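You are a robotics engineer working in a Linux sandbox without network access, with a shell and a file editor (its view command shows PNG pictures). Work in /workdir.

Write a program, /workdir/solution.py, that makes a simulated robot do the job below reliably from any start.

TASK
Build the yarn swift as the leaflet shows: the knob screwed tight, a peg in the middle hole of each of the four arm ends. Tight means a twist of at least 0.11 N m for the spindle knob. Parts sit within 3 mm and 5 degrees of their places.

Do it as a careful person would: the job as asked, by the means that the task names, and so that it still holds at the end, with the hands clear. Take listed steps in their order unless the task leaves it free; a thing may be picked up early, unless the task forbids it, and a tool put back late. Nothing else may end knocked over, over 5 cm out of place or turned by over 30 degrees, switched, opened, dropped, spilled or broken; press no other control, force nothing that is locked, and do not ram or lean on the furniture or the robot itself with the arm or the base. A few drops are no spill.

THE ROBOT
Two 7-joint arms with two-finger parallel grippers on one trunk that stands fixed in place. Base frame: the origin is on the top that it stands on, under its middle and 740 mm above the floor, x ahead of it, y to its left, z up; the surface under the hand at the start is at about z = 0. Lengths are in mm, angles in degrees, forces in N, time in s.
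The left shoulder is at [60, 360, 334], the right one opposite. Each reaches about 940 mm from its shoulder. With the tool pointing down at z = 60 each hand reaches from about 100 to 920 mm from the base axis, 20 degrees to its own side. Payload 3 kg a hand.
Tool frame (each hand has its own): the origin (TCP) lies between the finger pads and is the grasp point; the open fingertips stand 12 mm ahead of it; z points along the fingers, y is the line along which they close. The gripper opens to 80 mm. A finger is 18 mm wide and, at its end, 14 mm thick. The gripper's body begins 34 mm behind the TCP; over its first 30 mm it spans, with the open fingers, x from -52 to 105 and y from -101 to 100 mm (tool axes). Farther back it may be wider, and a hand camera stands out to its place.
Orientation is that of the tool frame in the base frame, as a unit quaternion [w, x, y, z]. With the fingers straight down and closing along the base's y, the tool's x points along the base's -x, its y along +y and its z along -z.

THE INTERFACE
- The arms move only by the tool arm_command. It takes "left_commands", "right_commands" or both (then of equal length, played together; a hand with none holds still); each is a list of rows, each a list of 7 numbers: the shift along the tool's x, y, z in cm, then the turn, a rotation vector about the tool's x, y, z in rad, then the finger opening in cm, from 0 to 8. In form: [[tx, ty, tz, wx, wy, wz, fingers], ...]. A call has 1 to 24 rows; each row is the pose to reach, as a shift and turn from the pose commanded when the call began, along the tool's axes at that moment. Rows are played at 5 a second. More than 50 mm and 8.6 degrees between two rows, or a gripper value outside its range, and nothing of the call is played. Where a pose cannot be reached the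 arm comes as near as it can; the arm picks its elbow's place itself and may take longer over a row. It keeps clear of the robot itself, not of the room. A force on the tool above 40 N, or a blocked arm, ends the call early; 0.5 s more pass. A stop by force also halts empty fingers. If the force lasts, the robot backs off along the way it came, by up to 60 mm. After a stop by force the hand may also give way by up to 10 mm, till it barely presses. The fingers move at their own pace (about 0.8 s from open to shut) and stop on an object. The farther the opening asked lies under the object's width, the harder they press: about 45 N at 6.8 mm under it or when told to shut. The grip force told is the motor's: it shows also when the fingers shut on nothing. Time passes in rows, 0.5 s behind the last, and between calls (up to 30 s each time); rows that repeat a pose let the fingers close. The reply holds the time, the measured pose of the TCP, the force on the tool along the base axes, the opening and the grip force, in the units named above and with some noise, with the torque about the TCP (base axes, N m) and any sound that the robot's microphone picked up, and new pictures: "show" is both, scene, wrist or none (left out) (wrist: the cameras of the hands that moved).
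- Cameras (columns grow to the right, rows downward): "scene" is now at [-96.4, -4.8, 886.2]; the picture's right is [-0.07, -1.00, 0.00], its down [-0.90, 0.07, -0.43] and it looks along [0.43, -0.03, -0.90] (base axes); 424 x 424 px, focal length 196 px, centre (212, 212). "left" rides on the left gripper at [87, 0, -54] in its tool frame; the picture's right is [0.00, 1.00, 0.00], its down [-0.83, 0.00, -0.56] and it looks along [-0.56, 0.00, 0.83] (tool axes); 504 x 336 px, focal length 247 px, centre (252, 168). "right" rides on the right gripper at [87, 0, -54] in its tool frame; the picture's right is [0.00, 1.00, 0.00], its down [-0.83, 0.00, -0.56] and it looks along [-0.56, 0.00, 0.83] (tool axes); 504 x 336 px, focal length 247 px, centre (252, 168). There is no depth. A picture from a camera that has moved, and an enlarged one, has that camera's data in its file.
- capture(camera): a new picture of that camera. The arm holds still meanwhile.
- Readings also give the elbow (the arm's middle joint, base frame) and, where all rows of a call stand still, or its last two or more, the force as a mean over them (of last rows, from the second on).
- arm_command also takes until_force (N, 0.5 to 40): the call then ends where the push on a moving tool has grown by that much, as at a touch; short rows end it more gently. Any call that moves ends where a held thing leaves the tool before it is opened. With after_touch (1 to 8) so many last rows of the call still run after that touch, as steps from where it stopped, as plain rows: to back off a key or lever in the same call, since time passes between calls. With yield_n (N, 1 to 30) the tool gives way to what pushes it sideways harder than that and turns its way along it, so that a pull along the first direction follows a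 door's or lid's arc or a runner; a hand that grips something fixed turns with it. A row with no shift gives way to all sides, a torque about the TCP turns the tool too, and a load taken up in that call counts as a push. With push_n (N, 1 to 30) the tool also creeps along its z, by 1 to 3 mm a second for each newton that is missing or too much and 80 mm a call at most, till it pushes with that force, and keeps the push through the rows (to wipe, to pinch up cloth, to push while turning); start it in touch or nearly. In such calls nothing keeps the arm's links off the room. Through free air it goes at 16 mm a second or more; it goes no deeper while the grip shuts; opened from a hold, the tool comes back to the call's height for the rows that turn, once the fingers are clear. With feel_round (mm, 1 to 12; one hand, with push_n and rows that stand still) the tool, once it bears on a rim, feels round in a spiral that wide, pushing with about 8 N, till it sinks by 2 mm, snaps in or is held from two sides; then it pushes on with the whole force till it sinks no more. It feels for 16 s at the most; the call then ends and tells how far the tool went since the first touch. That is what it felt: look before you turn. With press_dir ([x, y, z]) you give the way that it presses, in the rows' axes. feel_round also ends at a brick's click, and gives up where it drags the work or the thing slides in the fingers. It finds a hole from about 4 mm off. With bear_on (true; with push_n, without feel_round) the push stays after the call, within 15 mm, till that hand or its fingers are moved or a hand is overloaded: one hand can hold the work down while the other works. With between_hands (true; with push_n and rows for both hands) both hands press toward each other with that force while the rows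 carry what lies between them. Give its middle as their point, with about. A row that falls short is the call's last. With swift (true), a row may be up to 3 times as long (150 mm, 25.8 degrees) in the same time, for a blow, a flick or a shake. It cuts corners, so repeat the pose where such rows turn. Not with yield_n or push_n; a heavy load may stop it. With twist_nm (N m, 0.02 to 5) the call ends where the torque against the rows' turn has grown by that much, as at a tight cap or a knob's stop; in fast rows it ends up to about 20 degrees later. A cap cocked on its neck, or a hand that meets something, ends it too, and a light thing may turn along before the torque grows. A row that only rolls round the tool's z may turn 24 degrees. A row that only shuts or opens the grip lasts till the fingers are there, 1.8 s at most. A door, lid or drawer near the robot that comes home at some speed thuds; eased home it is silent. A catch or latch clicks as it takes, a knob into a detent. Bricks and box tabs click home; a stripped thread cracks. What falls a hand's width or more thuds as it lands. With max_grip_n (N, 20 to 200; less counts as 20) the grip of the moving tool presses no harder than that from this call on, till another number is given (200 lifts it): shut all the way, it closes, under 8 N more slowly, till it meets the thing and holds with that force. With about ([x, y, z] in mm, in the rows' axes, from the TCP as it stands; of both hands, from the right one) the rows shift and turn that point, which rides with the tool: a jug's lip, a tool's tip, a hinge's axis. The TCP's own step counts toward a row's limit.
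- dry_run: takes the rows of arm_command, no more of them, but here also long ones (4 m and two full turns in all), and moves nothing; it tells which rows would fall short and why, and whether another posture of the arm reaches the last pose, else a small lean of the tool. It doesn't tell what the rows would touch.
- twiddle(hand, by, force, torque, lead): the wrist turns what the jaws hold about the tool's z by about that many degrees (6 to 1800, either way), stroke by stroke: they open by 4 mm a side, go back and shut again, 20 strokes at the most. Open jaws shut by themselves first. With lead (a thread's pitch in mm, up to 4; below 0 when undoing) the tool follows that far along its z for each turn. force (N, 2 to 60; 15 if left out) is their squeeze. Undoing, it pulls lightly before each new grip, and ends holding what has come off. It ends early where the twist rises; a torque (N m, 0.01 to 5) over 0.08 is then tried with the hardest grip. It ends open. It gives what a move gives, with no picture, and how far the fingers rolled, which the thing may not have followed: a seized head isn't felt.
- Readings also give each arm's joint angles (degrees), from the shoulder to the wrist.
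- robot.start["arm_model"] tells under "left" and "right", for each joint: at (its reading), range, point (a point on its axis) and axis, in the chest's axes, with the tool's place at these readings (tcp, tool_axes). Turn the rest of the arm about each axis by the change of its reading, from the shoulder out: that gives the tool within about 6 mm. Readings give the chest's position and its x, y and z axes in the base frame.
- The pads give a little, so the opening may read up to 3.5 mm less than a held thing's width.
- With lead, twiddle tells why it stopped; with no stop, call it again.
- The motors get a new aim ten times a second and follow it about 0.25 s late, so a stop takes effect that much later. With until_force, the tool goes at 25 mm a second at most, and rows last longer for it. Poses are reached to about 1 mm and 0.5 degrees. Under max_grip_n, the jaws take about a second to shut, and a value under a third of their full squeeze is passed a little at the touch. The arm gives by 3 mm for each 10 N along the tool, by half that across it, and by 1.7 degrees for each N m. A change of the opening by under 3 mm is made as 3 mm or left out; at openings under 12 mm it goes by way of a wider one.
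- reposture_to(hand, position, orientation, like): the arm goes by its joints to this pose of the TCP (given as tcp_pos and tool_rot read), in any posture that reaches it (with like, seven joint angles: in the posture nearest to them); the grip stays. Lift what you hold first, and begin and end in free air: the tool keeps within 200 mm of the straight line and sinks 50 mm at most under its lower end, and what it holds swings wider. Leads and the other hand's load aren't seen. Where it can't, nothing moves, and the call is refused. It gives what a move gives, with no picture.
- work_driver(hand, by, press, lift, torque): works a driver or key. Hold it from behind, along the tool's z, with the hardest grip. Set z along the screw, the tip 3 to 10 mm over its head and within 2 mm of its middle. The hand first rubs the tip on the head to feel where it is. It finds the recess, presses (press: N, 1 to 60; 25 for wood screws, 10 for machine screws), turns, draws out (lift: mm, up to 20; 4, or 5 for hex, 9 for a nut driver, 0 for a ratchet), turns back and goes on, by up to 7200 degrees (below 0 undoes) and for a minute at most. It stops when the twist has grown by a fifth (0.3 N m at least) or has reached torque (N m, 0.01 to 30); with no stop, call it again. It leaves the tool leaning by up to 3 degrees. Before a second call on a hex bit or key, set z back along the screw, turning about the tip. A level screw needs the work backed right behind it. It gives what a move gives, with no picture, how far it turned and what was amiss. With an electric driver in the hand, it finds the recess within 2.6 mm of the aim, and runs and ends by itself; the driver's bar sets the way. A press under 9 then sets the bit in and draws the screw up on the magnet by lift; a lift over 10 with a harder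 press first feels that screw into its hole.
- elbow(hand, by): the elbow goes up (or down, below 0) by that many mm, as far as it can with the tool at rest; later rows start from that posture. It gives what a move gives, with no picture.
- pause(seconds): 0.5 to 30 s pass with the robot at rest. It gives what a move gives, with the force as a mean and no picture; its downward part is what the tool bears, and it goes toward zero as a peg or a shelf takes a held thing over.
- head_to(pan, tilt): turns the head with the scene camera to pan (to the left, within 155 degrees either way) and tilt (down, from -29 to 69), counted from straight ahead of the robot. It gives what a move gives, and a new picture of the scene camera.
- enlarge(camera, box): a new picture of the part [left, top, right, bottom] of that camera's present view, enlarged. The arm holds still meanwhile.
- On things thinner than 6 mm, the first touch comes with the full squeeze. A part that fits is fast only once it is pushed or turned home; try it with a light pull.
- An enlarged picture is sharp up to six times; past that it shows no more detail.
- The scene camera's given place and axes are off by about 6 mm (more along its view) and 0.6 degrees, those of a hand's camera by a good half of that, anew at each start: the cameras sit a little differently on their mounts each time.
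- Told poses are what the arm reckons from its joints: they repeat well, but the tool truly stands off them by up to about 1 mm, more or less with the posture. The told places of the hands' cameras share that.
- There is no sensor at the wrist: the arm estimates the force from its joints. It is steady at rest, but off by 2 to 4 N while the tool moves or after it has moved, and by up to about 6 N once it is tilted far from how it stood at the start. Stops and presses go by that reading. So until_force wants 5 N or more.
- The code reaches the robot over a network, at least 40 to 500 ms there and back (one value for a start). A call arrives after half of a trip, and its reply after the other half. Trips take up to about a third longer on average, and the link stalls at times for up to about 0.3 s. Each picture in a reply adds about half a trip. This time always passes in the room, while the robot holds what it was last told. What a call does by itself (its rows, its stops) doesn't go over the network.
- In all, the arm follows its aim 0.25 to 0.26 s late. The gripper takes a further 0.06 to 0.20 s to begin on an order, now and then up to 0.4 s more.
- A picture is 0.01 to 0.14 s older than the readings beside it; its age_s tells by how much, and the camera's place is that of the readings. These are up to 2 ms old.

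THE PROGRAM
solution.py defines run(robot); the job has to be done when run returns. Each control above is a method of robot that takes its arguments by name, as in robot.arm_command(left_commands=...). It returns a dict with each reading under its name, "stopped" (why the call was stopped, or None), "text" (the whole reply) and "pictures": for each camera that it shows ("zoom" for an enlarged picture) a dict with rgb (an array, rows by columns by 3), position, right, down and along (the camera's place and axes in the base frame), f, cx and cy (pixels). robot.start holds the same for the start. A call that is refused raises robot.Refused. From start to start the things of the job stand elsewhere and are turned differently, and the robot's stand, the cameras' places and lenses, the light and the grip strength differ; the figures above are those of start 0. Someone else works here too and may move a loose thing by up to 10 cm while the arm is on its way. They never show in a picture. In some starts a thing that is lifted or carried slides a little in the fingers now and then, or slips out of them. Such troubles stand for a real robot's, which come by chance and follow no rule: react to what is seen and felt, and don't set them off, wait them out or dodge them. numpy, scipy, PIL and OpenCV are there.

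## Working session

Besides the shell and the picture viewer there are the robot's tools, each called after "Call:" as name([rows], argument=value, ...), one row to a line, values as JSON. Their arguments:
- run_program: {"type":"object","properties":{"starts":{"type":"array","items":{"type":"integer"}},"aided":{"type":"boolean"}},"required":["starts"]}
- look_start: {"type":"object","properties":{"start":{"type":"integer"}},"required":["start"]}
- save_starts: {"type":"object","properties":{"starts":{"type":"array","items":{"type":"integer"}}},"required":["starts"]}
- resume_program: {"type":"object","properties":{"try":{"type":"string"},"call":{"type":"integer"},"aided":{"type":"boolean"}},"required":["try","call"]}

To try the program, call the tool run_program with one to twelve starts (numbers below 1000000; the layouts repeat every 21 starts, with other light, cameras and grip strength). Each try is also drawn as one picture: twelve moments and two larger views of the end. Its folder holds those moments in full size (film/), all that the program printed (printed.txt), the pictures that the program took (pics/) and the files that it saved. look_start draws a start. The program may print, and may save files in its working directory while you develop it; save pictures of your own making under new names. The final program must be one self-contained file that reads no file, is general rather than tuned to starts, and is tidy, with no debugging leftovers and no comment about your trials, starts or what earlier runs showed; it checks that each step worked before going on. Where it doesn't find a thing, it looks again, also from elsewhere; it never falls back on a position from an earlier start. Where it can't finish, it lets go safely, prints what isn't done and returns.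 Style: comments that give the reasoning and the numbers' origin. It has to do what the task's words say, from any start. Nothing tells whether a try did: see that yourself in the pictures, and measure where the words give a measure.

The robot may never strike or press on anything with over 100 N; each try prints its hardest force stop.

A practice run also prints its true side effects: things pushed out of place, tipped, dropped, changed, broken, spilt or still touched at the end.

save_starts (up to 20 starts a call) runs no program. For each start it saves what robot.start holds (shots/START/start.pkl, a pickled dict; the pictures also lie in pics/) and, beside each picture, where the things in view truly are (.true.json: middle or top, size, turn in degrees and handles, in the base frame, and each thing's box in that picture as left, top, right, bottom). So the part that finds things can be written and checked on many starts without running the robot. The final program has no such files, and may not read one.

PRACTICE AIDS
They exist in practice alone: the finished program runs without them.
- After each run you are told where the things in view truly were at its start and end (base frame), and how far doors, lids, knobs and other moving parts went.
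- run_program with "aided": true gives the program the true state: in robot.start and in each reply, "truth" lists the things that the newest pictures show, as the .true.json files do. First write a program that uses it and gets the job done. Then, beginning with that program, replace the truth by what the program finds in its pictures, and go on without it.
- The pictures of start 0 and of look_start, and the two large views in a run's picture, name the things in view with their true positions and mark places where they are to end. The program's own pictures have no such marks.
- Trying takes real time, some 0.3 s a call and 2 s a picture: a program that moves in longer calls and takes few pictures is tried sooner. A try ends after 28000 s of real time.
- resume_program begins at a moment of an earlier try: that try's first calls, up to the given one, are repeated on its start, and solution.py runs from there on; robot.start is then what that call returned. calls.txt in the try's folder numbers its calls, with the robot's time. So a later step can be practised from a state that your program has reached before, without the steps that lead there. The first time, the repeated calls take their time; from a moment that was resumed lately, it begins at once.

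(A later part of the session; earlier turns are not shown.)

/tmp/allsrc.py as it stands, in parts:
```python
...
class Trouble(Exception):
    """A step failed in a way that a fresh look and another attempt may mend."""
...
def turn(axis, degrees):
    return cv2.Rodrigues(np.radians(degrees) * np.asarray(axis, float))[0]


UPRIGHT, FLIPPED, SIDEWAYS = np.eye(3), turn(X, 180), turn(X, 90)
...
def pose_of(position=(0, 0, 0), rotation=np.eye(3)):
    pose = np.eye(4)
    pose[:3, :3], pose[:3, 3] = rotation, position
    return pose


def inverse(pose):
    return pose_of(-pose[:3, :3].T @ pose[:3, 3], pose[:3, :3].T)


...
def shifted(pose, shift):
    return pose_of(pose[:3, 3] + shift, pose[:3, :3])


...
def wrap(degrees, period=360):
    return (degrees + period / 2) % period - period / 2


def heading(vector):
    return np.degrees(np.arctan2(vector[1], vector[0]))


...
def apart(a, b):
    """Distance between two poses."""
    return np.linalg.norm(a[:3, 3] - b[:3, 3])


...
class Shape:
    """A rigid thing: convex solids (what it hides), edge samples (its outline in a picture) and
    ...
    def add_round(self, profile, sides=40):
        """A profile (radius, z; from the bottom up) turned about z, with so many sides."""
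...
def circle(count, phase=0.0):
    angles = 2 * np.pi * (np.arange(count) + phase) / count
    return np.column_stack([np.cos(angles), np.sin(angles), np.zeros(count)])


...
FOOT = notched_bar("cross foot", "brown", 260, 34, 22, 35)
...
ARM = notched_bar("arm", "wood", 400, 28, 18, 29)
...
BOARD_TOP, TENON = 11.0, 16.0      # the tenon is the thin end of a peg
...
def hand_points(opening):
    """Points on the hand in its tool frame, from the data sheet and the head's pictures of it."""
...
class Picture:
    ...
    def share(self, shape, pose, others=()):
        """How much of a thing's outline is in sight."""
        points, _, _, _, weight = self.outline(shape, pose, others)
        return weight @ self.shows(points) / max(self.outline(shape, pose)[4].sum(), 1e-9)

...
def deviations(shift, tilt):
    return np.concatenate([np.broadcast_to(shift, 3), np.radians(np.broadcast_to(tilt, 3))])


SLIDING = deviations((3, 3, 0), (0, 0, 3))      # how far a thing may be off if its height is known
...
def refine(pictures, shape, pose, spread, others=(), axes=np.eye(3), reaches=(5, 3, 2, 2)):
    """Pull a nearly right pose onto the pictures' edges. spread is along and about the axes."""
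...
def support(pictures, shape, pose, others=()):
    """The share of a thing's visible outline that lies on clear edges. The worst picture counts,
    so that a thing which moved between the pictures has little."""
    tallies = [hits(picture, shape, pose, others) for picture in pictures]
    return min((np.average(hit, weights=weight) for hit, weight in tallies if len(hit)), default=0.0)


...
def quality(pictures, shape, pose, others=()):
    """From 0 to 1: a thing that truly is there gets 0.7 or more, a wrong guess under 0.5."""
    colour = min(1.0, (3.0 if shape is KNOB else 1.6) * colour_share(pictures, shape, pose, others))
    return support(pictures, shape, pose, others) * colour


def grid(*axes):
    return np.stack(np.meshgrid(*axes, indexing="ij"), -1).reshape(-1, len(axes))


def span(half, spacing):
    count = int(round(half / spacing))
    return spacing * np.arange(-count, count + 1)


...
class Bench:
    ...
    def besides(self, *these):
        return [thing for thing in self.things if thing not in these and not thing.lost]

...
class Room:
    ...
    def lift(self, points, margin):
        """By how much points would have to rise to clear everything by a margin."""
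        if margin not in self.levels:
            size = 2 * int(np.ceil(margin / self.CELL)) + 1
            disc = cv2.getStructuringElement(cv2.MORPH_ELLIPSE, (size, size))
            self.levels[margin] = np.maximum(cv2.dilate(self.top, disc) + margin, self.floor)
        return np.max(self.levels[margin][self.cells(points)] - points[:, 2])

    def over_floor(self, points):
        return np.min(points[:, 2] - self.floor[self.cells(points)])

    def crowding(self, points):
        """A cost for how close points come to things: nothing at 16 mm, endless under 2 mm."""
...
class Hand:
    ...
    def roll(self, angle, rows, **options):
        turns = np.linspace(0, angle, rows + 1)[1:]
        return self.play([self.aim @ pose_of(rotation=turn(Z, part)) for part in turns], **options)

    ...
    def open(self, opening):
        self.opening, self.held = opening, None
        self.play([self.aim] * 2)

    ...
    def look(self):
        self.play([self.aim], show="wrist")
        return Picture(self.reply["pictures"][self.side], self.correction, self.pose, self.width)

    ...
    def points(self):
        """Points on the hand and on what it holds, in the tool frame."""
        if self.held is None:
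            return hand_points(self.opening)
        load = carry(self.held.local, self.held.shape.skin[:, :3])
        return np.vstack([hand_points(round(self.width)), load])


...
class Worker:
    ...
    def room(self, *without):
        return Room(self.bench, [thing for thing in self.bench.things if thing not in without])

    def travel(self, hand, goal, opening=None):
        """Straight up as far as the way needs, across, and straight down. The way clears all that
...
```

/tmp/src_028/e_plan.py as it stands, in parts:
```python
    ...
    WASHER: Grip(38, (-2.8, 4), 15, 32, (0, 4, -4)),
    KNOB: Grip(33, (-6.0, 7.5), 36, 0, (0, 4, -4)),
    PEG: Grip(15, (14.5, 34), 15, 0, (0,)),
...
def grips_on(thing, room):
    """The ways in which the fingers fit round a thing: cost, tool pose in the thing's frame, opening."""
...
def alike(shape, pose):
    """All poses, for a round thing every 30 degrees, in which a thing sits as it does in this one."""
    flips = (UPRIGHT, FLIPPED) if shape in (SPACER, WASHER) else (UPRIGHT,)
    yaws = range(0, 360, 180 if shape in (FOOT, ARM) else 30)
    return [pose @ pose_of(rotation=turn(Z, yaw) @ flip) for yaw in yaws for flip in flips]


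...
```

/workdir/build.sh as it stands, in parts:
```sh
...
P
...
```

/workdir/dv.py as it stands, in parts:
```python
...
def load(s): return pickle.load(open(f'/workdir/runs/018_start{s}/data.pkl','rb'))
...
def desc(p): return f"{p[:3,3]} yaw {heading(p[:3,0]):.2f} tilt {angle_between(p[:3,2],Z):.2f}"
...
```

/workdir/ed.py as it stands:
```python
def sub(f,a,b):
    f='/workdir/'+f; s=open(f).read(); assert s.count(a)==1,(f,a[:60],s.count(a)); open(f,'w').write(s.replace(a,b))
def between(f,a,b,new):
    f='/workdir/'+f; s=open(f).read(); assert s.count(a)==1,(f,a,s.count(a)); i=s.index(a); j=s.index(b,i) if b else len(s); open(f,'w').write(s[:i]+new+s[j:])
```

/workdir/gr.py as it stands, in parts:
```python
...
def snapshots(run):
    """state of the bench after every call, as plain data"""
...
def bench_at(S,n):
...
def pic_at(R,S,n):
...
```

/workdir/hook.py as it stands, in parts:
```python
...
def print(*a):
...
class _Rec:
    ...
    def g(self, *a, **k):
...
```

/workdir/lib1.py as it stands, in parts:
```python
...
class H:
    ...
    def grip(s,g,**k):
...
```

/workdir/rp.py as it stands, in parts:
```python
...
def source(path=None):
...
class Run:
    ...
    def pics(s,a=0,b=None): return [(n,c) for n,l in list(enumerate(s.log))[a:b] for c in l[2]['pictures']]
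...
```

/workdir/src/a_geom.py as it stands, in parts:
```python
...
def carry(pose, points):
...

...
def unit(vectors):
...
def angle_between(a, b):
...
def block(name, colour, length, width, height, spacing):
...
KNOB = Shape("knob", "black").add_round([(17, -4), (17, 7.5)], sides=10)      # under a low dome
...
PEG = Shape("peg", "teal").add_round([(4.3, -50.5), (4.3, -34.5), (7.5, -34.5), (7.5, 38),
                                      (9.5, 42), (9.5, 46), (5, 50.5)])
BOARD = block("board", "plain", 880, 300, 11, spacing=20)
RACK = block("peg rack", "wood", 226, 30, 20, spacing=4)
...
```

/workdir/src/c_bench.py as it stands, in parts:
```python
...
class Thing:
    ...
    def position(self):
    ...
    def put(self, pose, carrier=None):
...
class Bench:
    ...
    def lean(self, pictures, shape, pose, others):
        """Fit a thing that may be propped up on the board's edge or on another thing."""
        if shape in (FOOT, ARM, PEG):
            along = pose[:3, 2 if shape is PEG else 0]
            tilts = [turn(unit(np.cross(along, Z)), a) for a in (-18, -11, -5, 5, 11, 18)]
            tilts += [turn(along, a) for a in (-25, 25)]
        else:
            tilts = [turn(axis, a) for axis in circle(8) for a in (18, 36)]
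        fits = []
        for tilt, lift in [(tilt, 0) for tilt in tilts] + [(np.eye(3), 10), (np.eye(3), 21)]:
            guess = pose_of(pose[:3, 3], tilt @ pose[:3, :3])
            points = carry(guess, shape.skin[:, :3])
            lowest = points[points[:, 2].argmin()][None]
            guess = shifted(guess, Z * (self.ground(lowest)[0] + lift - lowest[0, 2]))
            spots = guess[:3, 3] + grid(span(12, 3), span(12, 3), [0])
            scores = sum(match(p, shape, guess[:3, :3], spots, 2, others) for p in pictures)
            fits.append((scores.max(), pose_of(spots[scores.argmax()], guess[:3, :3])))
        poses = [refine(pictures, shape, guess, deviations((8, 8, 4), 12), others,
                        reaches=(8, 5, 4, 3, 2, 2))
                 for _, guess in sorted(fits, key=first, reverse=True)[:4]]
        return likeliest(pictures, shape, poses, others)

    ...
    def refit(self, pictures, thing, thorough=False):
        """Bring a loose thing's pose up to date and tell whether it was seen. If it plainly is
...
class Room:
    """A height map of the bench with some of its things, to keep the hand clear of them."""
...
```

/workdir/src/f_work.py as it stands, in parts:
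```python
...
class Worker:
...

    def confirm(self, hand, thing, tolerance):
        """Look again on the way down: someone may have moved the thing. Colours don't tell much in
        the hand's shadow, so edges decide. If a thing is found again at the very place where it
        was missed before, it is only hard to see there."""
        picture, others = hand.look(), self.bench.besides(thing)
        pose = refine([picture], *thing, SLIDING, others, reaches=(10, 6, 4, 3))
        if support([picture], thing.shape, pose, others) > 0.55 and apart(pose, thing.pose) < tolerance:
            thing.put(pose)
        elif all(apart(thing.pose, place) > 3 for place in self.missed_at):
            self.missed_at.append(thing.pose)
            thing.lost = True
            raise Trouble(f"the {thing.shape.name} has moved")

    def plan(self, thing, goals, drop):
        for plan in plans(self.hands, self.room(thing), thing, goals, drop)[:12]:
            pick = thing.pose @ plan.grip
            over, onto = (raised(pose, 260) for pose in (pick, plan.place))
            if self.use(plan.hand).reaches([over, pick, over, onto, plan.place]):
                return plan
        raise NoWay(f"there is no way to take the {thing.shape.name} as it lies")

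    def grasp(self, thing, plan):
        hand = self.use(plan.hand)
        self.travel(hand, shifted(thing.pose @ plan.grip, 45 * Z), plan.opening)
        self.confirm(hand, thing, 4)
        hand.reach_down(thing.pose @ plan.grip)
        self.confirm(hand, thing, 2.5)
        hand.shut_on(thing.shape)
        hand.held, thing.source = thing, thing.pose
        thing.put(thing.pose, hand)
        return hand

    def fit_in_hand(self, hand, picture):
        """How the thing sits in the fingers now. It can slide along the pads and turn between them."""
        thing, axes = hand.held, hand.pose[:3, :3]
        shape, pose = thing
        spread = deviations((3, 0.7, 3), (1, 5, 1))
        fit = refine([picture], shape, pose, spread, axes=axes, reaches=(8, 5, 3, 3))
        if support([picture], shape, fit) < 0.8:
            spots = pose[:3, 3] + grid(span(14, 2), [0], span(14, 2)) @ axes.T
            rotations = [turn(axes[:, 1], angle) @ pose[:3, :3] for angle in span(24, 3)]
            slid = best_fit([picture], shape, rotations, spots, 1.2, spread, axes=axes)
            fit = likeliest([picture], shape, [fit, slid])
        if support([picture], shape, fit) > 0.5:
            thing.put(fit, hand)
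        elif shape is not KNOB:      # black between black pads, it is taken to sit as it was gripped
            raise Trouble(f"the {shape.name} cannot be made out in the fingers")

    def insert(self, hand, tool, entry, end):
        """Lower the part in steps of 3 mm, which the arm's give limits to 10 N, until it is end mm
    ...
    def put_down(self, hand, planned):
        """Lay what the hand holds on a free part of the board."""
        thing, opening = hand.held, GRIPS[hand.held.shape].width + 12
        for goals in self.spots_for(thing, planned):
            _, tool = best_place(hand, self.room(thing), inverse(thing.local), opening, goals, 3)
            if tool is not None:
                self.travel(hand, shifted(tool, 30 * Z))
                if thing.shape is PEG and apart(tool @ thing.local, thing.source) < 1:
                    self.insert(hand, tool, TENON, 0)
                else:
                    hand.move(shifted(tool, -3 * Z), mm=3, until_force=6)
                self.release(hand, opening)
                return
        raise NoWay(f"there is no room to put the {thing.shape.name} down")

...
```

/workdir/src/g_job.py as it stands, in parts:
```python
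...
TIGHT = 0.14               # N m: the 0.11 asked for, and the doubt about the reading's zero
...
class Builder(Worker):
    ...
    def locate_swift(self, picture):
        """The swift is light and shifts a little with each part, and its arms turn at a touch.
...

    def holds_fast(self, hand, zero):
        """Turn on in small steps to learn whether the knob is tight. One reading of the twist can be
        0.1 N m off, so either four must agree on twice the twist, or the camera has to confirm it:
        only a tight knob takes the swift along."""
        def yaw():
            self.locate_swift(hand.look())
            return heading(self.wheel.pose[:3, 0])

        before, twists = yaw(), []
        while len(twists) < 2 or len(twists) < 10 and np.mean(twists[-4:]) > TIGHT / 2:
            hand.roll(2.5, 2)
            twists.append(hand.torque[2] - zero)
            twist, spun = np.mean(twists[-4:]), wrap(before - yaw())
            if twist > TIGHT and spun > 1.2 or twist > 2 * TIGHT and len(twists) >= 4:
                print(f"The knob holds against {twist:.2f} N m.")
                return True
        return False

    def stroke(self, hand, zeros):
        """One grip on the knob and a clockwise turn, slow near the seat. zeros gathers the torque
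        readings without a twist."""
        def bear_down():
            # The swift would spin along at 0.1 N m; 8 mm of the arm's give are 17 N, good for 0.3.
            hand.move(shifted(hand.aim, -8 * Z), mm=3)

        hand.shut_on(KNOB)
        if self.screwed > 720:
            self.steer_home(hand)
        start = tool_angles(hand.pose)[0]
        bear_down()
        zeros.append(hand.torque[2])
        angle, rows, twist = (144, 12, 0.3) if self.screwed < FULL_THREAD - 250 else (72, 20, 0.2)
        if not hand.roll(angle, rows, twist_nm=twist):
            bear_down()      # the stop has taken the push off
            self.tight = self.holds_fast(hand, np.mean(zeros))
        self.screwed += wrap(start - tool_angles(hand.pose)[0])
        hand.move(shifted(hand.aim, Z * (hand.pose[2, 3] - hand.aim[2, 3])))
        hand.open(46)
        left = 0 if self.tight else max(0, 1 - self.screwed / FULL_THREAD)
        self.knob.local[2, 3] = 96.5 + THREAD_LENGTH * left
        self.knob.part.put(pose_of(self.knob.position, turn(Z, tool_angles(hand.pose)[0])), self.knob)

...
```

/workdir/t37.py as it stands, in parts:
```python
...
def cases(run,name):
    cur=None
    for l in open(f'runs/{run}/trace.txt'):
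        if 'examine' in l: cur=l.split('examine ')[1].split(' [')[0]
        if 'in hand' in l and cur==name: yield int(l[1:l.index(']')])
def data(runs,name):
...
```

View /tmp/a.png

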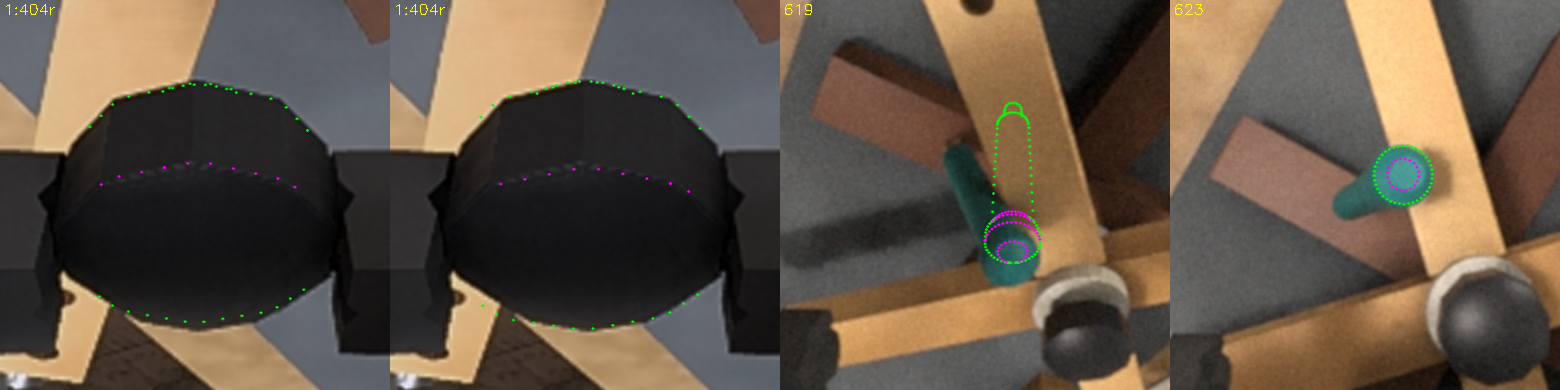

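```bash
cd /workdir; python3 t22.py 029_start3 195 198 | cut -c1-140; python3 t22.py 028_start3 209 212 | cut -c1-100;  python3 t22.py 028_start3 379 382 | cut -c1-100; python3 t22.py 027_start6 427 430 | cut -c1-100
cat > t39.py <<'E'
from t37 import *
D=data(['029_start1','029_start28','029_start3','029_start0'],'knob')
def knob(h,r=16):
    K=Shape("knob","black").add_round([(17,-4),(17,7.5)],sides=10).add_round([(9.5,-10.5),(9.5,-4)])
    if h:
        n=len(K.edges); K.add_round([(r*np.cos(a),7.5+h*np.sin(a)) for a in np.radians([0,25,45,70])]); K.edges[n:,12]=0
    return K
for h in (0,3,4,5,6,7):
    K=knob(h); print(h,end=' ')
    for lab,p,tool,prior,fit in D:
        f=refine([p],K,prior,deviations((3,.7,3),(1,5,1)),axes=tool[:3,:3],reaches=(8,5,3,3))
        print(((f[:3,3]-prior[:3,3])@tool[:3,:3])[::2].round(1),f'{support([p],K,f):.2f}',end=' ')
    print()
E
python3 t39.py; python3 -c "
import json
for t in json.load(open('/workdir/shots/0/pics/000_scene.true.json'))['things']:
    if 'knob' in t['name']: print(t)"
```

```text
195 r 2 [348.6 133.5  21.4] [18.2  2.6  6.9] -0.04 F [-0.4, -0.7, 2.4] w 36.4  [] 
196 r 11 [349.5 133.7 162.9] [18.2  2.6  6.9] 0.02 F [-1.2, -1.1, -0.6] w 36.4  [] 
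197 r 12 [442.5  71.4 162.7] [48.6 14.1  2.8] -0.04 F [-1.0, 0.5, 0.8] w 0.0 stopped in row 7 (right hand): the held thing left the tool; th
209 r 11 [349.  134.1 163.8] [17.5  2.6  7.1] -0.01 F [-0.7, -0.7, -1.4] w 36.4  [] 
210 r 0 [349.1 134.4 163.3] [17.5  2.5  7.2] -0.13 F [-0.2, -0.4, 0.2] w 36.4  [] 
211 r 12 [456.9  61.8 163.6] [53.  15.6  2.5] 0.11 F [-1.1, -0.5, 0.7] w 8.4 stopped in row 8 (right
379 r 1 [ 516.  -309.2   27.4] [15.1 31.9 -0.3] 0.05 F [1.1, 0.1, 3.2] w 49.8  ['right'] 
380 r 2 [ 516.  -309.2   27.5] [15.1 31.9 -0.3] 0.01 F [1.1, 0.1, 3.3] w 36.1  [] 
381 r 10 [ 515.6 -309.3  158.1] [15.1 31.9 -0.3] 0.1 F [1.3, -0.3, 1.3] w 0.0 stopped in row 10 (rig
427 r 2 [ 390.8 -249.3   27.9] [30.3 31.9  0.1] -0.09 F [-1.1, 0.8, -1.5] w 36.7  [] 
428 r 10 [ 389.9 -249.2  159.6] [30.4 32.   0.1] -0.05 F [1.7, 0.4, -3.5] w 36.7  [] 
429 r 11 [ 489.4 -111.6  158.9] [12.1 32.1  0.3] -0.07 F [-0.1, 0.0, -2.8] w 0.0 stopped in row 7 (r
0 [ 4.1 -3.3] 0.93 [ 0.7 -0.3] 1.00 [ 0.4 -0.2] 0.97 [ 1.  -0.7] 0.95 [ 0.8 -0.4] 0.95 
3 [ 3.3 -2.6] 0.90 [ 0.9 -0.5] 0.96 [ 0.7 -0.4] 0.90 [ 1.2 -0.8] 0.93 [ 0.9 -0.5] 0.92 
4 [ 2.6 -1.9] 0.94 [ 0.8 -0.3] 0.96 [ 0.7 -0.4] 0.90 [ 1.2 -0.8] 0.93 [ 0.9 -0.5] 0.92 
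5 [ 2.  -1.2] 0.94 [ 0.5 -0. ] 0.94 [ 0.7 -0.4] 0.90 [ 1.2 -0.8] 0.93 [ 0.9 -0.4] 0.93 
6 [ 1.1 -0.3] 0.94 [-0.3  1. ] 0.94 [ 0.6 -0.3] 0.91 [ 1.  -0.6] 0.93 [ 0.7 -0.2] 0.90 
7 [0.1 0.8] 0.95 [-0.9  1.6] 0.95 [ 0.6 -0.3] 0.92 [ 0.8 -0.4] 0.90 [0.1 0.5] 0.89 
{'name': 'spindle knob', 'centre': [515.0, 280.0, 22.0], 'size': [34.0, 33.0, 21.0], 'yaw': 90.0, 'tilt': 0, 'foot_top_z': [11.0, 32.0], 'box': [146, 182, 153, 188]}
```

```bash
cd /workdir; python3 - <<'E'
from ed import *
sub('src/a_geom.py','''BOARD = block(''','''PEG.edges[PEG.edges[:, 2] > 0, 12] = 0      # its head is smoothly rounded
BOARD = block(''')
E
cat > t39.py <<'E'
from t37 import *
for name,K in (('knob',KNOB),('peg',PEG)):
  D=data(['029_start1','029_start28','029_start3','029_start0'],name)
  for lab,p,tool,prior,fit in D:
    print(lab,end=' ')
    y=tool[:3,1]; x=unit(np.cross(y,prior[:3,2])); A=np.column_stack([x,y,np.cross(x,y)])
    for sp in (deviations((3,.7,3),(1,5,1)),deviations((1.5,.7,0),(1,3,1)),deviations((.5,.7,0),(1,3,1))):
        f=refine([p],K,prior,sp,axes=A,reaches=(8,5,3,3))
        tip=K.skin[:,2].min()*Z
        print(((carry(f,tip)-carry(prior,tip))@A).round(1),f'{angle_between(f[:3,2],prior[:3,2]):.1f} {support([p],K,f):.2f}',end=' | ')
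    print()
E
python3 t39.py
```

```text
1:404r [-4.4 -0.4  3.3] 1.7 0.93 | [-0.9 -0.1  0. ] 1.2 0.76 | [-0.7 -0.2  0. ] 0.9 0.74 | 
1:476l [-0.7 -0.3  0.4] 0.6 1.00 | [-0.2 -0.3  0. ] 0.4 0.99 | [-0.2 -0.3  0. ] 0.4 0.99 | 
28:392l [-0.5  0.1  0.4] 1.6 0.97 | [-0.1  0.2  0. ] 0.1 0.96 | [-0.1  0.2  0. ] 0.1 0.95 | 
3:436l [-0.9  0.3  0.9] 0.4 0.95 | [0.  0.4 0. ] 0.5 0.94 | [0.  0.4 0. ] 0.5 0.93 | 
0:423l [-0.7  0.1  0.6] 0.2 0.95 | [-0.1  0.2  0. ] 0.4 0.95 | [-0.1  0.2  0. ] 0.4 0.94 | 
1:700r [ 2.1 -0.2 -0.1] 3.1 0.99 | [ 2.  -0.2  0.1] 3.0 0.99 | [ 1.9 -0.2  0.1] 2.6 0.99 | 
1:750l [-2.1 -0.8  3.6] 1.5 0.99 | [-1.4 -0.7  0. ] 1.0 0.97 | [-1.4 -0.7  0. ] 1.0 0.97 | 
1:794r [ 3.  -0.2 -0.2] 2.5 0.97 | [ 2.8 -0.2  0. ] 2.5 0.97 | [ 2.9 -0.2  0.1] 2.8 0.97 | 
1:831l [-1.8 -0.1  3.8] 2.0 0.93 | [-1.1 -0.   0. ] 0.9 0.90 | [-1.1 -0.   0. ] 0.9 0.90 | 
28:662r [ 2.4  0.6 -0.7] 3.1 0.99 | [1.8 0.6 0.1] 2.9 0.99 | [1.7 0.7 0. ] 2.4 0.99 | 
28:701l [ 4.8 -0.5 -4.3] 9.5 0.68 | [ 3.2 -0.4  0.2] 4.9 0.91 | [ 2.7 -0.7  0.1] 3.0 0.95 | 
28:737l [-2.2 -0.4  2.9] 9.4 0.90 | [ 2.9 -0.6  0. ] 1.6 0.98 | [ 3.1 -0.6  0.1] 2.8 0.97 | 
28:813l [ 3.1 -0.1 -2.2] 3.1 0.98 | [ 2.4 -0.1  0.2] 4.6 0.98 | [ 1.9 -0.2  0. ] 2.1 0.98 | 
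28:846l [ 1.2  0.  -1.9] 2.8 0.92 | [0.2 0.  0. ] 2.4 1.00 | [-0.1 -0.   0. ] 1.2 0.98 | 
3:702r [-0.7  0.2 -0.7] 2.8 0.98 | [-1.4  0.2  0. ] 2.3 0.98 | [-2.9  0.2  0. ] 2.3 0.92 | 
3:738l [-1.7 -0.1  3.3] 1.2 0.98 | [-1. -0.  0.] 0.8 0.97 | [-0.9 -0.   0. ] 0.7 0.97 | 
3:772l [-1.5 -0.2  2.9] 0.8 0.96 | [-0.9 -0.2  0. ] 0.9 0.95 | [-0.9 -0.2  0. ] 0.9 0.96 | 
3:802l [-2.1  0.2  3. ] 1.0 0.88 | [-1.6  0.2  0. ] 0.9 0.86 | [-1.6  0.2  0. ] 0.9 0.86 | 
```

```bash
cd /workdir; cat > t40.py <<'E'
from t37 import *
for run in ['029_start1','029_start28','029_start3','029_start0']:
    R=Run(run); S=snapshots(run); L=open(f'runs/{run}/trace.txt').read().split('\n')
    for i,l in enumerate(L):
        if 'examine peg' in l:
            n0=int(l[1:l.index(']')]); pos=np.array(l.split('peg [')[1].split(']')[0].split(),float)
            b=bench_at(S,n0); t=min(b.things,key=lambda t:np.linalg.norm(t.position-pos)); o=b.besides(t)
            ps=[pic_at(R,S,n) for n,c in R.pics(0,n0+1)[-2:]]
            f=refine(ps,PEG,t.pose,SLIDING,o); g=refine(ps,PEG,t.pose,deviations((3,3,0),(3,3,0)),o)
            print(run[9:],n0,f[:2,3].round(1),f'q {quality(ps,PEG,f,o):.2f} lean',(np.degrees(g[:2,2])).round(1),end=' ')
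            for n,c in R.pics(n0+1)[:2]:
                p=pic_at(R,S,n); q=refine([p],PEG,f,SLIDING,o,reaches=(10,6,4,3)); print('|',n,(q[:2,3]-f[:2,3]).round(1),f'{support([p],PEG,q,o):.2f} sh {p.share(PEG,q,o):.2f}',end=' ')
            print()
E
python3 t40.py
```

```text
1 684 [415.2 119.8] q 0.95 lean [-0.9  1.6] | 691 [-0.3  0.8] 0.87 sh 0.77 | 695 [ 0.4 -1.8] 0.96 sh 0.64 
1 733 [415.3 177.8] q 0.94 lean [-1.   1.4] | 738 [-0.1  0.1] 0.91 sh 0.78 | 745 [ 0.6 -0.6] 0.86 sh 0.76 
1 774 [415.3 235.9] q 0.95 lean [-1.2  1.8] | 782 [-0.7  0.4] 0.87 sh 0.78 | 789 [-0.1 -1.8] 0.96 sh 0.64 
1 817 [415.3 293.9] q 0.92 lean [-0.5  0.5] | 821 [ 0.2 -0. ] 0.87 sh 0.78 | 826 [ 1.  -0.4] 0.83 sh 0.73 
28 582 [414.6 170.4] q 0.94 lean [-0.5  1.1] | 589 [ 0.2 -0.1] 0.88 sh 0.78 | 592 [ 0.9 -2.2] 0.97 sh 0.62 
28 615 [436.9 140.4] q 0.92 lean [ 0.9 -0.1] | 622 [ 0.4 -0.3] 0.86 sh 1.00 | 625 [-0.4 -2.8] 0.99 sh 0.51 
28 643 [436.7 140.4] q 0.91 lean [ 1.  -0.2] | 650 [ 0.6 -0.4] 0.86 sh 1.00 | 657 [-0.  -2.8] 0.98 sh 0.54 
28 685 [414.8 228.4] q 0.96 lean [ 0.3 -0.3] | 690 [-0.  -0.4] 0.89 sh 0.77 | 696 [-1.4  0.4] 0.97 sh 0.63 
28 724 [414.5 285.9] q 0.94 lean [-0.3  0.5] | 729 [ 0.2 -0. ] 0.87 sh 0.78 | 732 [-0.8  1.4] 0.97 sh 0.63 
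28 797 [414.9 286.2] q 0.95 lean [-0.9  1.8] | 802 [ 0.4 -0.4] 0.86 sh 0.78 | 807 [-0.5  0.7] 0.96 sh 0.65 
28 830 [414.6 344.1] q 0.94 lean [-1.1  1.6] | 834 [ 0.  -0.1] 0.87 sh 0.78 | 841 [-1.3 -0. ] 0.97 sh 0.65 
3 618 [415.1 170.2] q 0.94 lean [-0.6  0.9] | 625 [-0.5  1. ] 0.86 sh 0.77 | 628 [ 0.1 -1.7] 0.87 sh 0.64 
3 645 [415.1 170.2] q 0.94 lean [-0.9  1.8] | 652 [-0.2  1.3] 0.88 sh 0.78 | 659 [-0.2 -1.2] 0.96 sh 0.64 
3 687 [415.5 170.7] q 0.94 lean [-0.7  1.8] | 694 [-0.5  0.9] 0.82 sh 0.77 | 697 [ 0.3 -1.4] 0.88 sh 0.64 
3 725 [414.9 228.3] q 0.95 lean [ 0.2 -0.5] | 730 [0.2 0.1] 0.95 sh 0.78 | 733 [ 1.2 -0.7] 0.84 sh 0.77 
3 759 [415.2 286.3] q 0.89 lean [-0.4  1.4] | 764 [ 0.1 -0.2] 0.85 sh 0.79 | 767 [ 0.7 -0.9] 0.83 sh 0.76 
3 790 [414.9 344.2] q 0.89 lean [-0.5  1.1] | 794 [0.7 0.1] 0.87 sh 0.79 | 797 [1.5 0.1] 0.84 sh 0.77 
0 583 [415.  170.1] q 0.95 lean [-0.3  0.3] | 590 [-0.   0.1] 0.83 sh 0.84 | 596 [ 0.5 -0.1] 0.81 sh 0.77 
```

```bash
cd /workdir; python3 - <<'E'
from ed import *
between('src/f_work.py','    def confirm(','    def plan(','''    def confirm(self, hand, thing):
        """Look again on the way down, since someone may have moved the thing, and tell its pose.
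        Colours don't tell much in the hand's shadow, so edges decide. If a thing is found again at
        the very place where it was missed before, it is only hard to see there."""
        picture, others = hand.look(), self.bench.besides(thing)
        pose = refine([picture], *thing, SLIDING, others, reaches=(10, 6, 4, 3))
        if support([picture], thing.shape, pose, others) > 0.55 and apart(pose, thing.pose) < 4:
            return pose
        if any(apart(thing.pose, place) < 3 for place in self.missed_at):
            return thing.pose
        self.missed_at.append(thing.pose)
        thing.lost = True
        raise Trouble(f"the {thing.shape.name} has moved")

''')
sub('src/f_work.py','self.confirm(hand, thing, 4)','thing.put(self.confirm(hand, thing))')
sub('src/f_work.py','self.confirm(hand, thing, 2.5)','self.confirm(hand, thing)')
sub('src/f_work.py','''        spread = deviations((3, 0.7, 3), (1, 5, 1))
''','''        if shape in (KNOB, PEG):
            # Their rounded heads tell the distance badly, so unless they have plainly slid, they
            # are taken to be at the height at which they were gripped.
            level = unit(np.cross(axes[:, 1], pose[:3, :3] @ thing.source[2, :3]))
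            fit = refine([picture], shape, pose, deviations((1.5, 0.7, 0), (1, 1.5, 1)), reaches=(8, 5, 3, 3),
                         axes=np.column_stack([level, axes[:, 1], np.cross(level, axes[:, 1])]))
            if support([picture], shape, fit) > 0.7 and apart(fit, pose) < 2.5:
                thing.put(fit, hand)
                return
        spread = deviations((3, 0.7, 3), (1, 5, 1))
''')
sub('src/f_work.py','''                    self.insert(hand, tool, TENON, 0)
''','''                    thing.source = pose_of(rotation=SIDEWAYS)      # the hole is tried only once
                    self.insert(hand, tool, TENON, 0)
''')
sub('src/e_plan.py','(-6.0, 7.5), 36, 0,','(-6.0, 7.5), 36, 16,')
between('src/g_job.py','    def holds_fast(','    def stroke(','''    def holds_fast(self, hand, zero):
        """Turn on in small steps to learn whether the knob is tight. The reading of the twist can be
        0.2 N m off, so the camera has to confirm it: only a tight knob takes the whole swift along."""
        def yaws():
            self.locate_swift(hand.look())
            return np.array([heading(part.pose[:3, 0]) for part in (self.bench.base, self.wheel)])

        before, twists = yaws(), []
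        while len(twists) < 2 or len(twists) < 10 and np.mean(twists[-3:]) > TIGHT / 2:
            hand.roll(2.5, 2)
            twists.append(hand.torque[2] - zero)
            if wrap(before - yaws()).min() > 1.2 and np.mean(twists[-3:]) > TIGHT:
                print(f"The knob holds against {np.mean(twists[-3:]):.2f} N m.")
                return True
        return False

''')
sub('src/c_bench.py','''        if shape in (FOOT, ARM, PEG):
            along = pose[:3, 2 if shape is PEG else 0]
''','''        if shape is PEG:
            tilts = [turn(axis, a) @ pose[:3, :3].T for axis in circle(18) for a in range(15, 180, 15)]
        elif shape in (FOOT, ARM):
            along = pose[:3, 0]
''')
E
cat > t41.py <<'E'
from t37 import *
R=Run('029_start0'); S=snapshots('029_start0')
b=bench_at(S,620); t=[t for t in b.things if t.shape is PEG and t.position[0]>450][0]
ps=[pic_at(R,S,n) for n in (619,623)]
t0=time.time(); print(b.refit(ps,t,True),desc(t.pose),quality(ps,PEG,t.pose,b.besides(t)),time.time()-t0)
p=b.lean(ps,PEG,t.pose,b.besides(t)); print(desc(p),quality(ps,PEG,p,b.besides(t)))
print(len(list(grips_on(t,Room(b,b.besides(t))))))
E
python3 t41.py
```

```text
False [559.83 -42.2   65.47] yaw -0.00 tilt 0.02 0.22447445871438118 1.903693675994873
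[560.91 -43.21  79.58] yaw -0.36 tilt 3.48 0.5955601236967011
0
```

```bash
cd /workdir; python3 - <<'E'
from ed import *
sub('src/c_bench.py','''            spots = guess[:3, 3] + grid(span(12, 3), span(12, 3), [0])
''','''            spots = guess[:3, 3] + grid(span(12, 3), span(12, 3), (0, 21) if shape is PEG else [0])
''')
E
python3 t41.py
```

```text
True [571.11 -33.53  82.05] yaw -0.19 tilt 19.86 0.8036773311710242 2.2349109649658203
[571.12 -33.52  82.04] yaw -0.58 tilt 19.86 0.8057086581961778
0
```

```bash
cd /workdir; python3 - <<'E'
from ed import *
between('src/e_plan.py','        # A thing that lies on its side or leans has','def alike(','''        # A thing that lies on its side or leans has to be taken higher up.
        least = max(0.0, -room.over_floor(carry(tool, hand_points(grip.width + 12))))
        line = np.outer(np.arange(*grip.band, 0.5), Z) + X * offset * (thing.shape in (FOOT, ARM))
        for spare, higher in ((12, least), (6, least), (6, least + 8)):
            held = shifted(tool, higher * Z)
            # The pads have to cover 4 mm of the line along which they meet the thing.
            x, _, z = carry(inverse(held) @ frame, line).T
            if higher > 10 or np.sum((np.abs(x) < 9) & (z < 12)) < 8:
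                break
            cost = room.crowding(carry(held, hand_points(grip.width + spare)))
            if cost < np.inf:
                cost += 4 * (spare < 12) + abs(pitch - grip.pitch) / 11 + 3 * (pitch < 0) + higher / 2
                cost += 4 * (offset != grip.offsets[0]) + 4 * (offset > 60)
                yield cost, inverse(thing.pose) @ held, grip.width + spare
                break


''')
E
python3 t41.py; sed -n '/^\[1[5-9][0-9]\]/p' runs/029_start0/trace.txt | grep -v "swift \[" | cut -c1-170 | head -14;  sed -n '/^\[4[0-4][0-9]\]/p' runs/029_start3/trace.txt | grep -v "swift \[" | cut -c1-170 | head -8;  sed -n '/^\[6[0-6][0-9]\]/p' runs/029_start28/trace.txt | grep -v "swift \[" | cut -c1-170 | head -4
```

```text
True [571.11 -33.53  82.05] yaw -0.19 tilt 19.86 0.8036773311710242 2.2000808715820312
[571.12 -33.52  82.04] yaw -0.58 tilt 19.86 0.8057086581961778
44
[153]   confirm [-0.  -0.1  0. ]
[154]   grasped 30.2 [10.7, 42.4, 13.2, 102.9, -23.9, 85.9, -6.9]
[158] Once more: forced drop of the spacer.
[163]   seek spacer None
[169] survey lost: []
[176] examine spacer [ 514.  -187.6   31. ] yaw 0.1 tilt 0.0 moved [-0.5 -3.7  4.1] lost []
[177]   plan right cost 4.5 open 44 pick [ 514.  -187.6   50.6   45.1   50.    -0. ] place [514.9 -20.8  72.6 105.1  50.   -0. ]
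[181]   confirm [0.6 0.3 0. ]
[184]   confirm [-0.2 -0.1  0. ]
[185]   grasped 30.2 [14.6, 44.6, 13.6, 98.8, -22.0, 87.9, -5.2]
[189]   in hand [ 0.1 -0.5  0.2] [0.  0.9 0.1] s 0.98
[190]   aim [0.1 0.1 0. ]
[401]   confirm [ 0.4 -0.5  0. ]
[402]   grasped 33.3 [34.7, 28.4, -21.3, 132.8, 6.9, 35.5, -28.5]
[406] Once more: forced drop of the knob.
[411]   seek knob None
[417] survey lost: []
[423] examine knob [516.4 224.3  21.5] yaw 35.6 tilt 0.0 moved [ 0.  -0.8 -0.1] lost []
[424]   plan left cost 2.1 open 45 pick [516.4 224.3  29.5 -36.4  16.    0. ] place [514.4 -18.4 134.  -71.8  16.    0. ]
[428]   confirm [ 0.7 -0.1  0. ]
[602]   seek peg None
[608] survey lost: []
[615] examine peg [437.  140.3  61.9] yaw -0.1 tilt 0.7 moved [ 2.1 -1.3 -2.8] lost []
[619]   plan right cost 1.7 open 27 pick [437.3 140.4  88.4  74.9   0.4  -0.6] place [ 628.2 -125.6  160.    61.8   -0.    -0. ]
```

```bash
cd /workdir; python3 - <<'E'
from ed import *
between('hook.py','            goal = shifted(hand.aim, (plan','            thing = hand.held','''            if len(item) == 1: break
            goal = shifted(hand.aim, (plan.place[:3, 3] - hand.aim[:3, 3]) * [item[1], item[1], 0] + 130 * Z)
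            goal = goal @ pose_of(rotation=turn(Y, item[2]))
            s.travel(hand, shifted(goal, Z * max(0, s.room(hand.held).lift(carry(goal, hand.points()), 10))))
''')
E
./build.sh "{0:[('spacer',0.2,-50),('peg',0.4,30)],2:[('arm',0.5,0),('knob',0.4,45)],4:[('cross foot',0.6,0),('peg',),('peg',0.7,25)],5:[('washer',),('washer',0.7,0),('arm',),('arm',0.6,0),('peg',0.3,20)]}"
```

```text
{522.9: [('spacer', 0.2, -50), ('peg', 0.4, 30)], 493.7: [('arm', 0.5, 0), ('knob', 0.4, 45)], 509.4: [('cross foot', 0.6, 0), ('peg',), ('peg', 0.7, 25)], 467.7: [('washer',), ('washer', 0.7, 0), ('arm',), ('arm', 0.6, 0), ('peg', 0.3, 20)]}
2166 solution.py
```

Call:
run_program(starts=[0,2,4,5])

```text
start 0: the program ran to its end; ended at 105 s after 53 calls; force stops 0; side effects: none; picture: runs/030_start0/film.png
truly, at the start (base frame, mm): cross foot middle [410.0, -315.0, 22.0], turned 90.0 degrees; swift spacer middle [515.0, -230.0, 31.0], turned 90.0 degrees; swift arm middle [620.0, -256.0, 20.0], turned 90.0 degrees; nylon washer middle [515.0, -310.0, 15.0], turned 90.0 degrees; swift arm middle [620.0, 216.0, 20.0], turned 90.0 degrees; nylon washer middle [407.0, -56.0, 15.0], turned -30.0 degrees; yarn peg middle [415.0, 170.0, 66.0], turned 90.0 degrees; yarn peg middle [415.0, 228.0, 66.0], turned 90.0 degrees; yarn peg middle [415.0, 286.0, 66.0], turned 90.0 degrees; yarn peg middle [415.0, 344.0, 66.0], turned 90.0 degrees; spindle knob middle [515.0, 280.0, 22.0], turned 90.0 degrees; swift foot with spindle middle [515.0, -20.0, 67.0], turned 90.0 degrees; grey project board middle [515.0, -20.0, 16.0], turned 90.0 degrees; yarn swift leaflet middle [208.0, -31.0, 133.0], turned 80.0 degrees
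truly, at the end (base frame, mm): cross foot middle [410.0, -315.0, 22.0], turned 90.0 degrees; swift spacer middle [515.0, -230.0, 31.0], turned 90.0 degrees; swift arm middle [620.0, -256.0, 20.0], turned 90.0 degrees; nylon washer middle [515.0, -310.0, 15.0], turned 90.0 degrees; swift arm middle [620.0, 216.0, 20.0], turned 90.0 degrees; nylon washer middle [407.0, -56.0, 15.0], turned -30.0 degrees; yarn peg middle [415.0, 170.0, 66.0], turned 90.0 degrees; yarn peg middle [415.0, 228.0, 66.0], turned 90.0 degrees; yarn peg middle [415.0, 286.0, 66.0], turned 90.0 degrees; yarn peg middle [415.0, 344.0, 66.0], turned 90.0 degrees; spindle knob middle [515.0, 280.0, 22.0], turned 90.0 degrees; swift foot with spindle middle [515.0, -20.0, 67.0], turned 90.0 degrees; grey project board middle [515.0, -20.0, 16.0], turned 90.0 degrees; yarn swift leaflet middle [208.0, -31.0, 133.0], turned 80.0 degrees
ents)
  File "solution.py", line 1901, in mount
    self.put_on(seat)
    ~~~~~~~~~~~^^^^^^
  File "solution.py", line 1844, in put_on
    hand, plan = self.fetch(seat)
                 ~~~~~~~~~~^^^^^^
  File "solution.py", line 1792, in fetch
    self.clear_way(seat, part)
    ~~~~~~~~~~~~~~^^^^^^^^^^^^
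  File "solution.py", line 1767, in clear_way
    self.put_aside(thing, self.planned(thing))
    ~~~~~~~~~~~~~~^^^^^^^^^^^^^^^^^^^^^^^^^^^^
  File "solution.py", line 1644, in put_aside
    hand = self.grasp(thing, plan)
  File "solution.py", line 2109, in g
    r = f(self, *a, **k)
  File "solution.py", line 1538, in grasp
    thing.put(self.confirm(hand, thing))
              ~~~~~~~~~~~~^^^^^^^^^^^^^
  File "solution.py", line 2108, in g
    b = before(self, *a, **k) if before else None
        ~~~~~~^^^^^^^^^^^^^^^
TypeError: <lambda>() missing 1 required positional argument: 'tol'

calls 53 cpu 28

start 2: the program ran to its end; ended at 106 s after 50 calls; force stops 0; side effects: none; picture: runs/030_start2/film.png
truly, at the start (base frame, mm): cross foot middle [410.0, -315.0, 22.0], turned 90.0 degrees; swift spacer middle [515.0, -230.0, 31.0], turned 90.0 degrees; swift arm middle [601.0, -375.0, 20.0], turned 83.0 degrees; nylon washer middle [515.0, -310.0, 15.0], turned 90.0 degrees; swift arm middle [620.0, 216.0, 20.0], turned 90.0 degrees; nylon washer middle [294.0, 239.0, 4.0], turned -50.0 degrees; yarn peg middle [415.0, 170.0, 66.0], turned 90.0 degrees; yarn peg middle [415.0, 228.0, 66.0], turned 90.0 degrees; yarn peg middle [415.0, 286.0, 66.0], turned 90.0 degrees; yarn peg middle [415.0, 344.0, 66.0], turned 90.0 degrees; spindle knob middle [474.0, 273.0, 22.0], turned 5.0 degrees; swift foot with spindle middle [515.0, -20.0, 67.0], turned 90.0 degrees; grey project board middle [515.0, -20.0, 16.0], turned 90.0 degrees
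truly, at the end (base frame, mm): cross foot middle [410.0, -315.0, 22.0], turned 90.0 degrees; swift spacer middle [515.0, -230.0, 31.0], turned 90.0 degrees; swift arm middle [601.0, -375.0, 20.0], turned 83.0 degrees; nylon washer middle [515.0, -310.0, 15.0], turned 90.0 degrees; swift arm middle [620.0, 216.0, 20.0], turned 90.0 degrees; nylon washer middle [294.0, 239.0, 4.0], turned -50.0 degrees; yarn peg middle [415.0, 170.0, 66.0], turned 90.0 degrees; yarn peg middle [415.0, 228.0, 66.0], turned 90.0 degrees; yarn peg middle [415.0, 286.0, 66.0], turned 90.0 degrees; yarn peg middle [415.0, 344.0, 66.0], turned 90.0 degrees; spindle knob middle [474.0, 273.0, 22.0], turned 5.0 degrees; orange t-shirt middle [338.0, 569.0, 31.0], its own corners (two of the hem, then the upper outer ends) [[327.0, 601.0, 9.0], [320.0, 575.0, 1.0], [252.0, 511.0, 1.0], [438.0, 597.0, 2.0]], the middle of its top edge [355.0, 526.0, 2.0], 22% lying open; swift foot with spindle middle [515.0, -20.0, 67.0], turned 90.0 degrees; grey project board middle [515.0, -20.0, 16.0], turned 90.0 degrees; yarn swift leaflet middle [195.0, -39.0, 133.0], turned 94.0 degrees
er.build()
    ~~~~~~~~~~~~~^^
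  File "solution.py", line 2051, in build
    self.persist(self.mount, seat)
    ~~~~~~~~~~~~^^^^^^^^^^^^^^^^^^
  File "solution.py", line 2043, in persist
    return step(*arguments)
  File "solution.py", line 1901, in mount
    self.put_on(seat)
    ~~~~~~~~~~~^^^^^^
  File "solution.py", line 1844, in put_on
    hand, plan = self.fetch(seat)
                 ~~~~~~~~~~^^^^^^
  File "solution.py", line 1799, in fetch
    return self.grasp(part, plan), plan
           ~~~~~~~~~~^^^^^^^^^^^^
  File "solution.py", line 2109, in g
    r = f(self, *a, **k)
  File "solution.py", line 1538, in grasp
    thing.put(self.confirm(hand, thing))
              ~~~~~~~~~~~~^^^^^^^^^^^^^
  File "solution.py", line 2108, in g
    b = before(self, *a, **k) if before else None
        ~~~~~~^^^^^^^^^^^^^^^
TypeError: <lambda>() missing 1 required positional argument: 'tol'

calls 50 cpu 25

start 4: the program ran to its end; ended at 109 s after 47 calls; force stops 0; side effects: none; picture: runs/030_start4/film.png
truly, at the start (base frame, mm): cross foot middle [410.0, -315.0, 22.0], turned 90.0 degrees; swift spacer middle [515.0, -230.0, 31.0], turned 90.0 degrees; swift arm middle [627.0, -354.0, 20.0], turned 76.0 degrees; nylon washer middle [515.0, -310.0, 15.0], turned 90.0 degrees; swift arm middle [620.0, 216.0, 20.0], turned 90.0 degrees; nylon washer middle [324.0, 155.0, 4.0], turned 0.0 degrees; yarn peg middle [415.0, 170.0, 66.0], turned 90.0 degrees; yarn peg middle [415.0, 228.0, 66.0], turned 90.0 degrees; yarn peg middle [415.0, 286.0, 66.0], turned 90.0 degrees; yarn peg middle [415.0, 344.0, 66.0], turned 90.0 degrees; spindle knob middle [515.0, 280.0, 22.0], turned 90.0 degrees; swift foot with spindle middle [515.0, -20.0, 67.0], turned 90.0 degrees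; grey project board middle [515.0, -20.0, 16.0], turned 90.0 degrees
truly, at the end (base frame, mm): cross foot middle [410.0, -315.0, 22.0], turned 90.0 degrees; swift spacer middle [515.0, -230.0, 31.0], turned 90.0 degrees; swift arm middle [627.0, -354.0, 20.0], turned 76.0 degrees; nylon washer middle [515.0, -310.0, 15.0], turned 90.0 degrees; swift arm middle [620.0, 216.0, 20.0], turned 90.0 degrees; nylon washer middle [324.0, 155.0, 4.0], turned 0.0 degrees; yarn peg middle [415.0, 170.0, 66.0], turned 90.0 degrees; yarn peg middle [415.0, 228.0, 66.0], turned 90.0 degrees; yarn peg middle [415.0, 286.0, 66.0], turned 90.0 degrees; yarn peg middle [415.0, 344.0, 66.0], turned 90.0 degrees; spindle knob middle [515.0, 280.0, 22.0], turned 90.0 degrees; orange t-shirt middle [339.0, 569.0, 31.0], its own corners (two of the hem, then the upper outer ends) [[327.0, 601.0, 9.0], [320.0, 575.0, 1.0], [252.0, 511.0, 1.0], [438.0, 596.0, 2.0]], the middle of its top edge [355.0, 525.0, 2.0], 22% lying open; swift foot with spindle middle [515.0, -20.0, 67.0], turned 90.0 degrees; grey project board middle [515.0, -20.0, 16.0], turned 90.0 degrees; yarn swift leaflet middle [180.0, -1.0, 133.0], turned 92.0 degrees
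er.build()
    ~~~~~~~~~~~~~^^
  File "solution.py", line 2051, in build
    self.persist(self.mount, seat)
    ~~~~~~~~~~~~^^^^^^^^^^^^^^^^^^
  File "solution.py", line 2043, in persist
    return step(*arguments)
  File "solution.py", line 1901, in mount
    self.put_on(seat)
    ~~~~~~~~~~~^^^^^^
  File "solution.py", line 1844, in put_on
    hand, plan = self.fetch(seat)
                 ~~~~~~~~~~^^^^^^
  File "solution.py", line 1799, in fetch
    return self.grasp(part, plan), plan
           ~~~~~~~~~~^^^^^^^^^^^^
  File "solution.py", line 2109, in g
    r = f(self, *a, **k)
  File "solution.py", line 1538, in grasp
    thing.put(self.confirm(hand, thing))
              ~~~~~~~~~~~~^^^^^^^^^^^^^
  File "solution.py", line 2108, in g
    b = before(self, *a, **k) if before else None
        ~~~~~~^^^^^^^^^^^^^^^
TypeError: <lambda>() missing 1 required positional argument: 'tol'

calls 47 cpu 27

start 5: the program ran to its end; ended at 122 s after 50 calls; force stops 0; side effects: none; picture: runs/030_start5/film.png
truly, at the start (base frame, mm): cross foot middle [410.0, -315.0, 22.0], turned 90.0 degrees; swift spacer middle [515.0, -230.0, 31.0], turned 90.0 degrees; swift arm middle [645.0, -274.0, 20.0], turned 80.0 degrees; nylon washer middle [515.0, -310.0, 15.0], turned 90.0 degrees; swift arm middle [620.0, 216.0, 20.0], turned 90.0 degrees; nylon washer middle [319.0, -105.0, 4.0], turned -86.0 degrees; yarn peg middle [415.0, 170.0, 66.0], turned 90.0 degrees; yarn peg middle [415.0, 228.0, 66.0], turned 90.0 degrees; yarn peg middle [415.0, 286.0, 66.0], turned 90.0 degrees; yarn peg middle [415.0, 344.0, 66.0], turned 90.0 degrees; spindle knob middle [515.0, 280.0, 22.0], turned 90.0 degrees; swift foot with spindle middle [515.0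, -20.0, 67.0], turned 90.0 degrees; grey project board middle [515.0, -20.0, 16.0], turned 90.0 degrees
truly, at the end (base frame, mm): cross foot middle [410.0, -315.0, 22.0], turned 90.0 degrees; swift spacer middle [515.0, -230.0, 31.0], turned 90.0 degrees; swift arm middle [645.0, -274.0, 20.0], turned 80.0 degrees; nylon washer middle [515.0, -310.0, 15.0], turned 90.0 degrees; swift arm middle [620.0, 216.0, 20.0], turned 90.0 degrees; nylon washer middle [319.0, -105.0, 4.0], turned -86.0 degrees; yarn peg middle [415.0, 170.0, 66.0], turned 90.0 degrees; yarn peg middle [415.0, 228.0, 66.0], turned 90.0 degrees; yarn peg middle [415.0, 286.0, 66.0], turned 90.0 degrees; yarn peg middle [415.0, 344.0, 66.0], turned 90.0 degrees; spindle knob middle [515.0, 280.0, 22.0], turned 90.0 degrees; orange t-shirt middle [339.0, 569.0, 31.0], its own corners (two of the hem, then the upper outer ends) [[327.0, 601.0, 9.0], [320.0, 575.0, 1.0], [252.0, 511.0, 1.0], [438.0, 596.0, 2.0]], the middle of its top edge [355.0, 525.0, 2.0], 22% lying open; swift foot with spindle middle [515.0, -20.0, 67.0], turned 90.0 degrees; grey project board middle [515.0, -20.0, 16.0], turned 90.0 degrees; yarn swift leaflet middle [164.0, -28.0, 133.0], turned 88.0 degrees
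er.build()
    ~~~~~~~~~~~~~^^
  File "solution.py", line 2051, in build
    self.persist(self.mount, seat)
    ~~~~~~~~~~~~^^^^^^^^^^^^^^^^^^
  File "solution.py", line 2043, in persist
    return step(*arguments)
  File "solution.py", line 1901, in mount
    self.put_on(seat)
    ~~~~~~~~~~~^^^^^^
  File "solution.py", line 1844, in put_on
    hand, plan = self.fetch(seat)
                 ~~~~~~~~~~^^^^^^
  File "solution.py", line 1799, in fetch
    return self.grasp(part, plan), plan
           ~~~~~~~~~~^^^^^^^^^^^^
  File "solution.py", line 2109, in g
    r = f(self, *a, **k)
  File "solution.py", line 1538, in grasp
    thing.put(self.confirm(hand, thing))
              ~~~~~~~~~~~~^^^^^^^^^^^^^
  File "solution.py", line 2108, in g
    b = before(self, *a, **k) if before else None
        ~~~~~~^^^^^^^^^^^^^^^
TypeError: <lambda>() missing 1 required positional argument: 'tol'

calls 50 cpu 27
```

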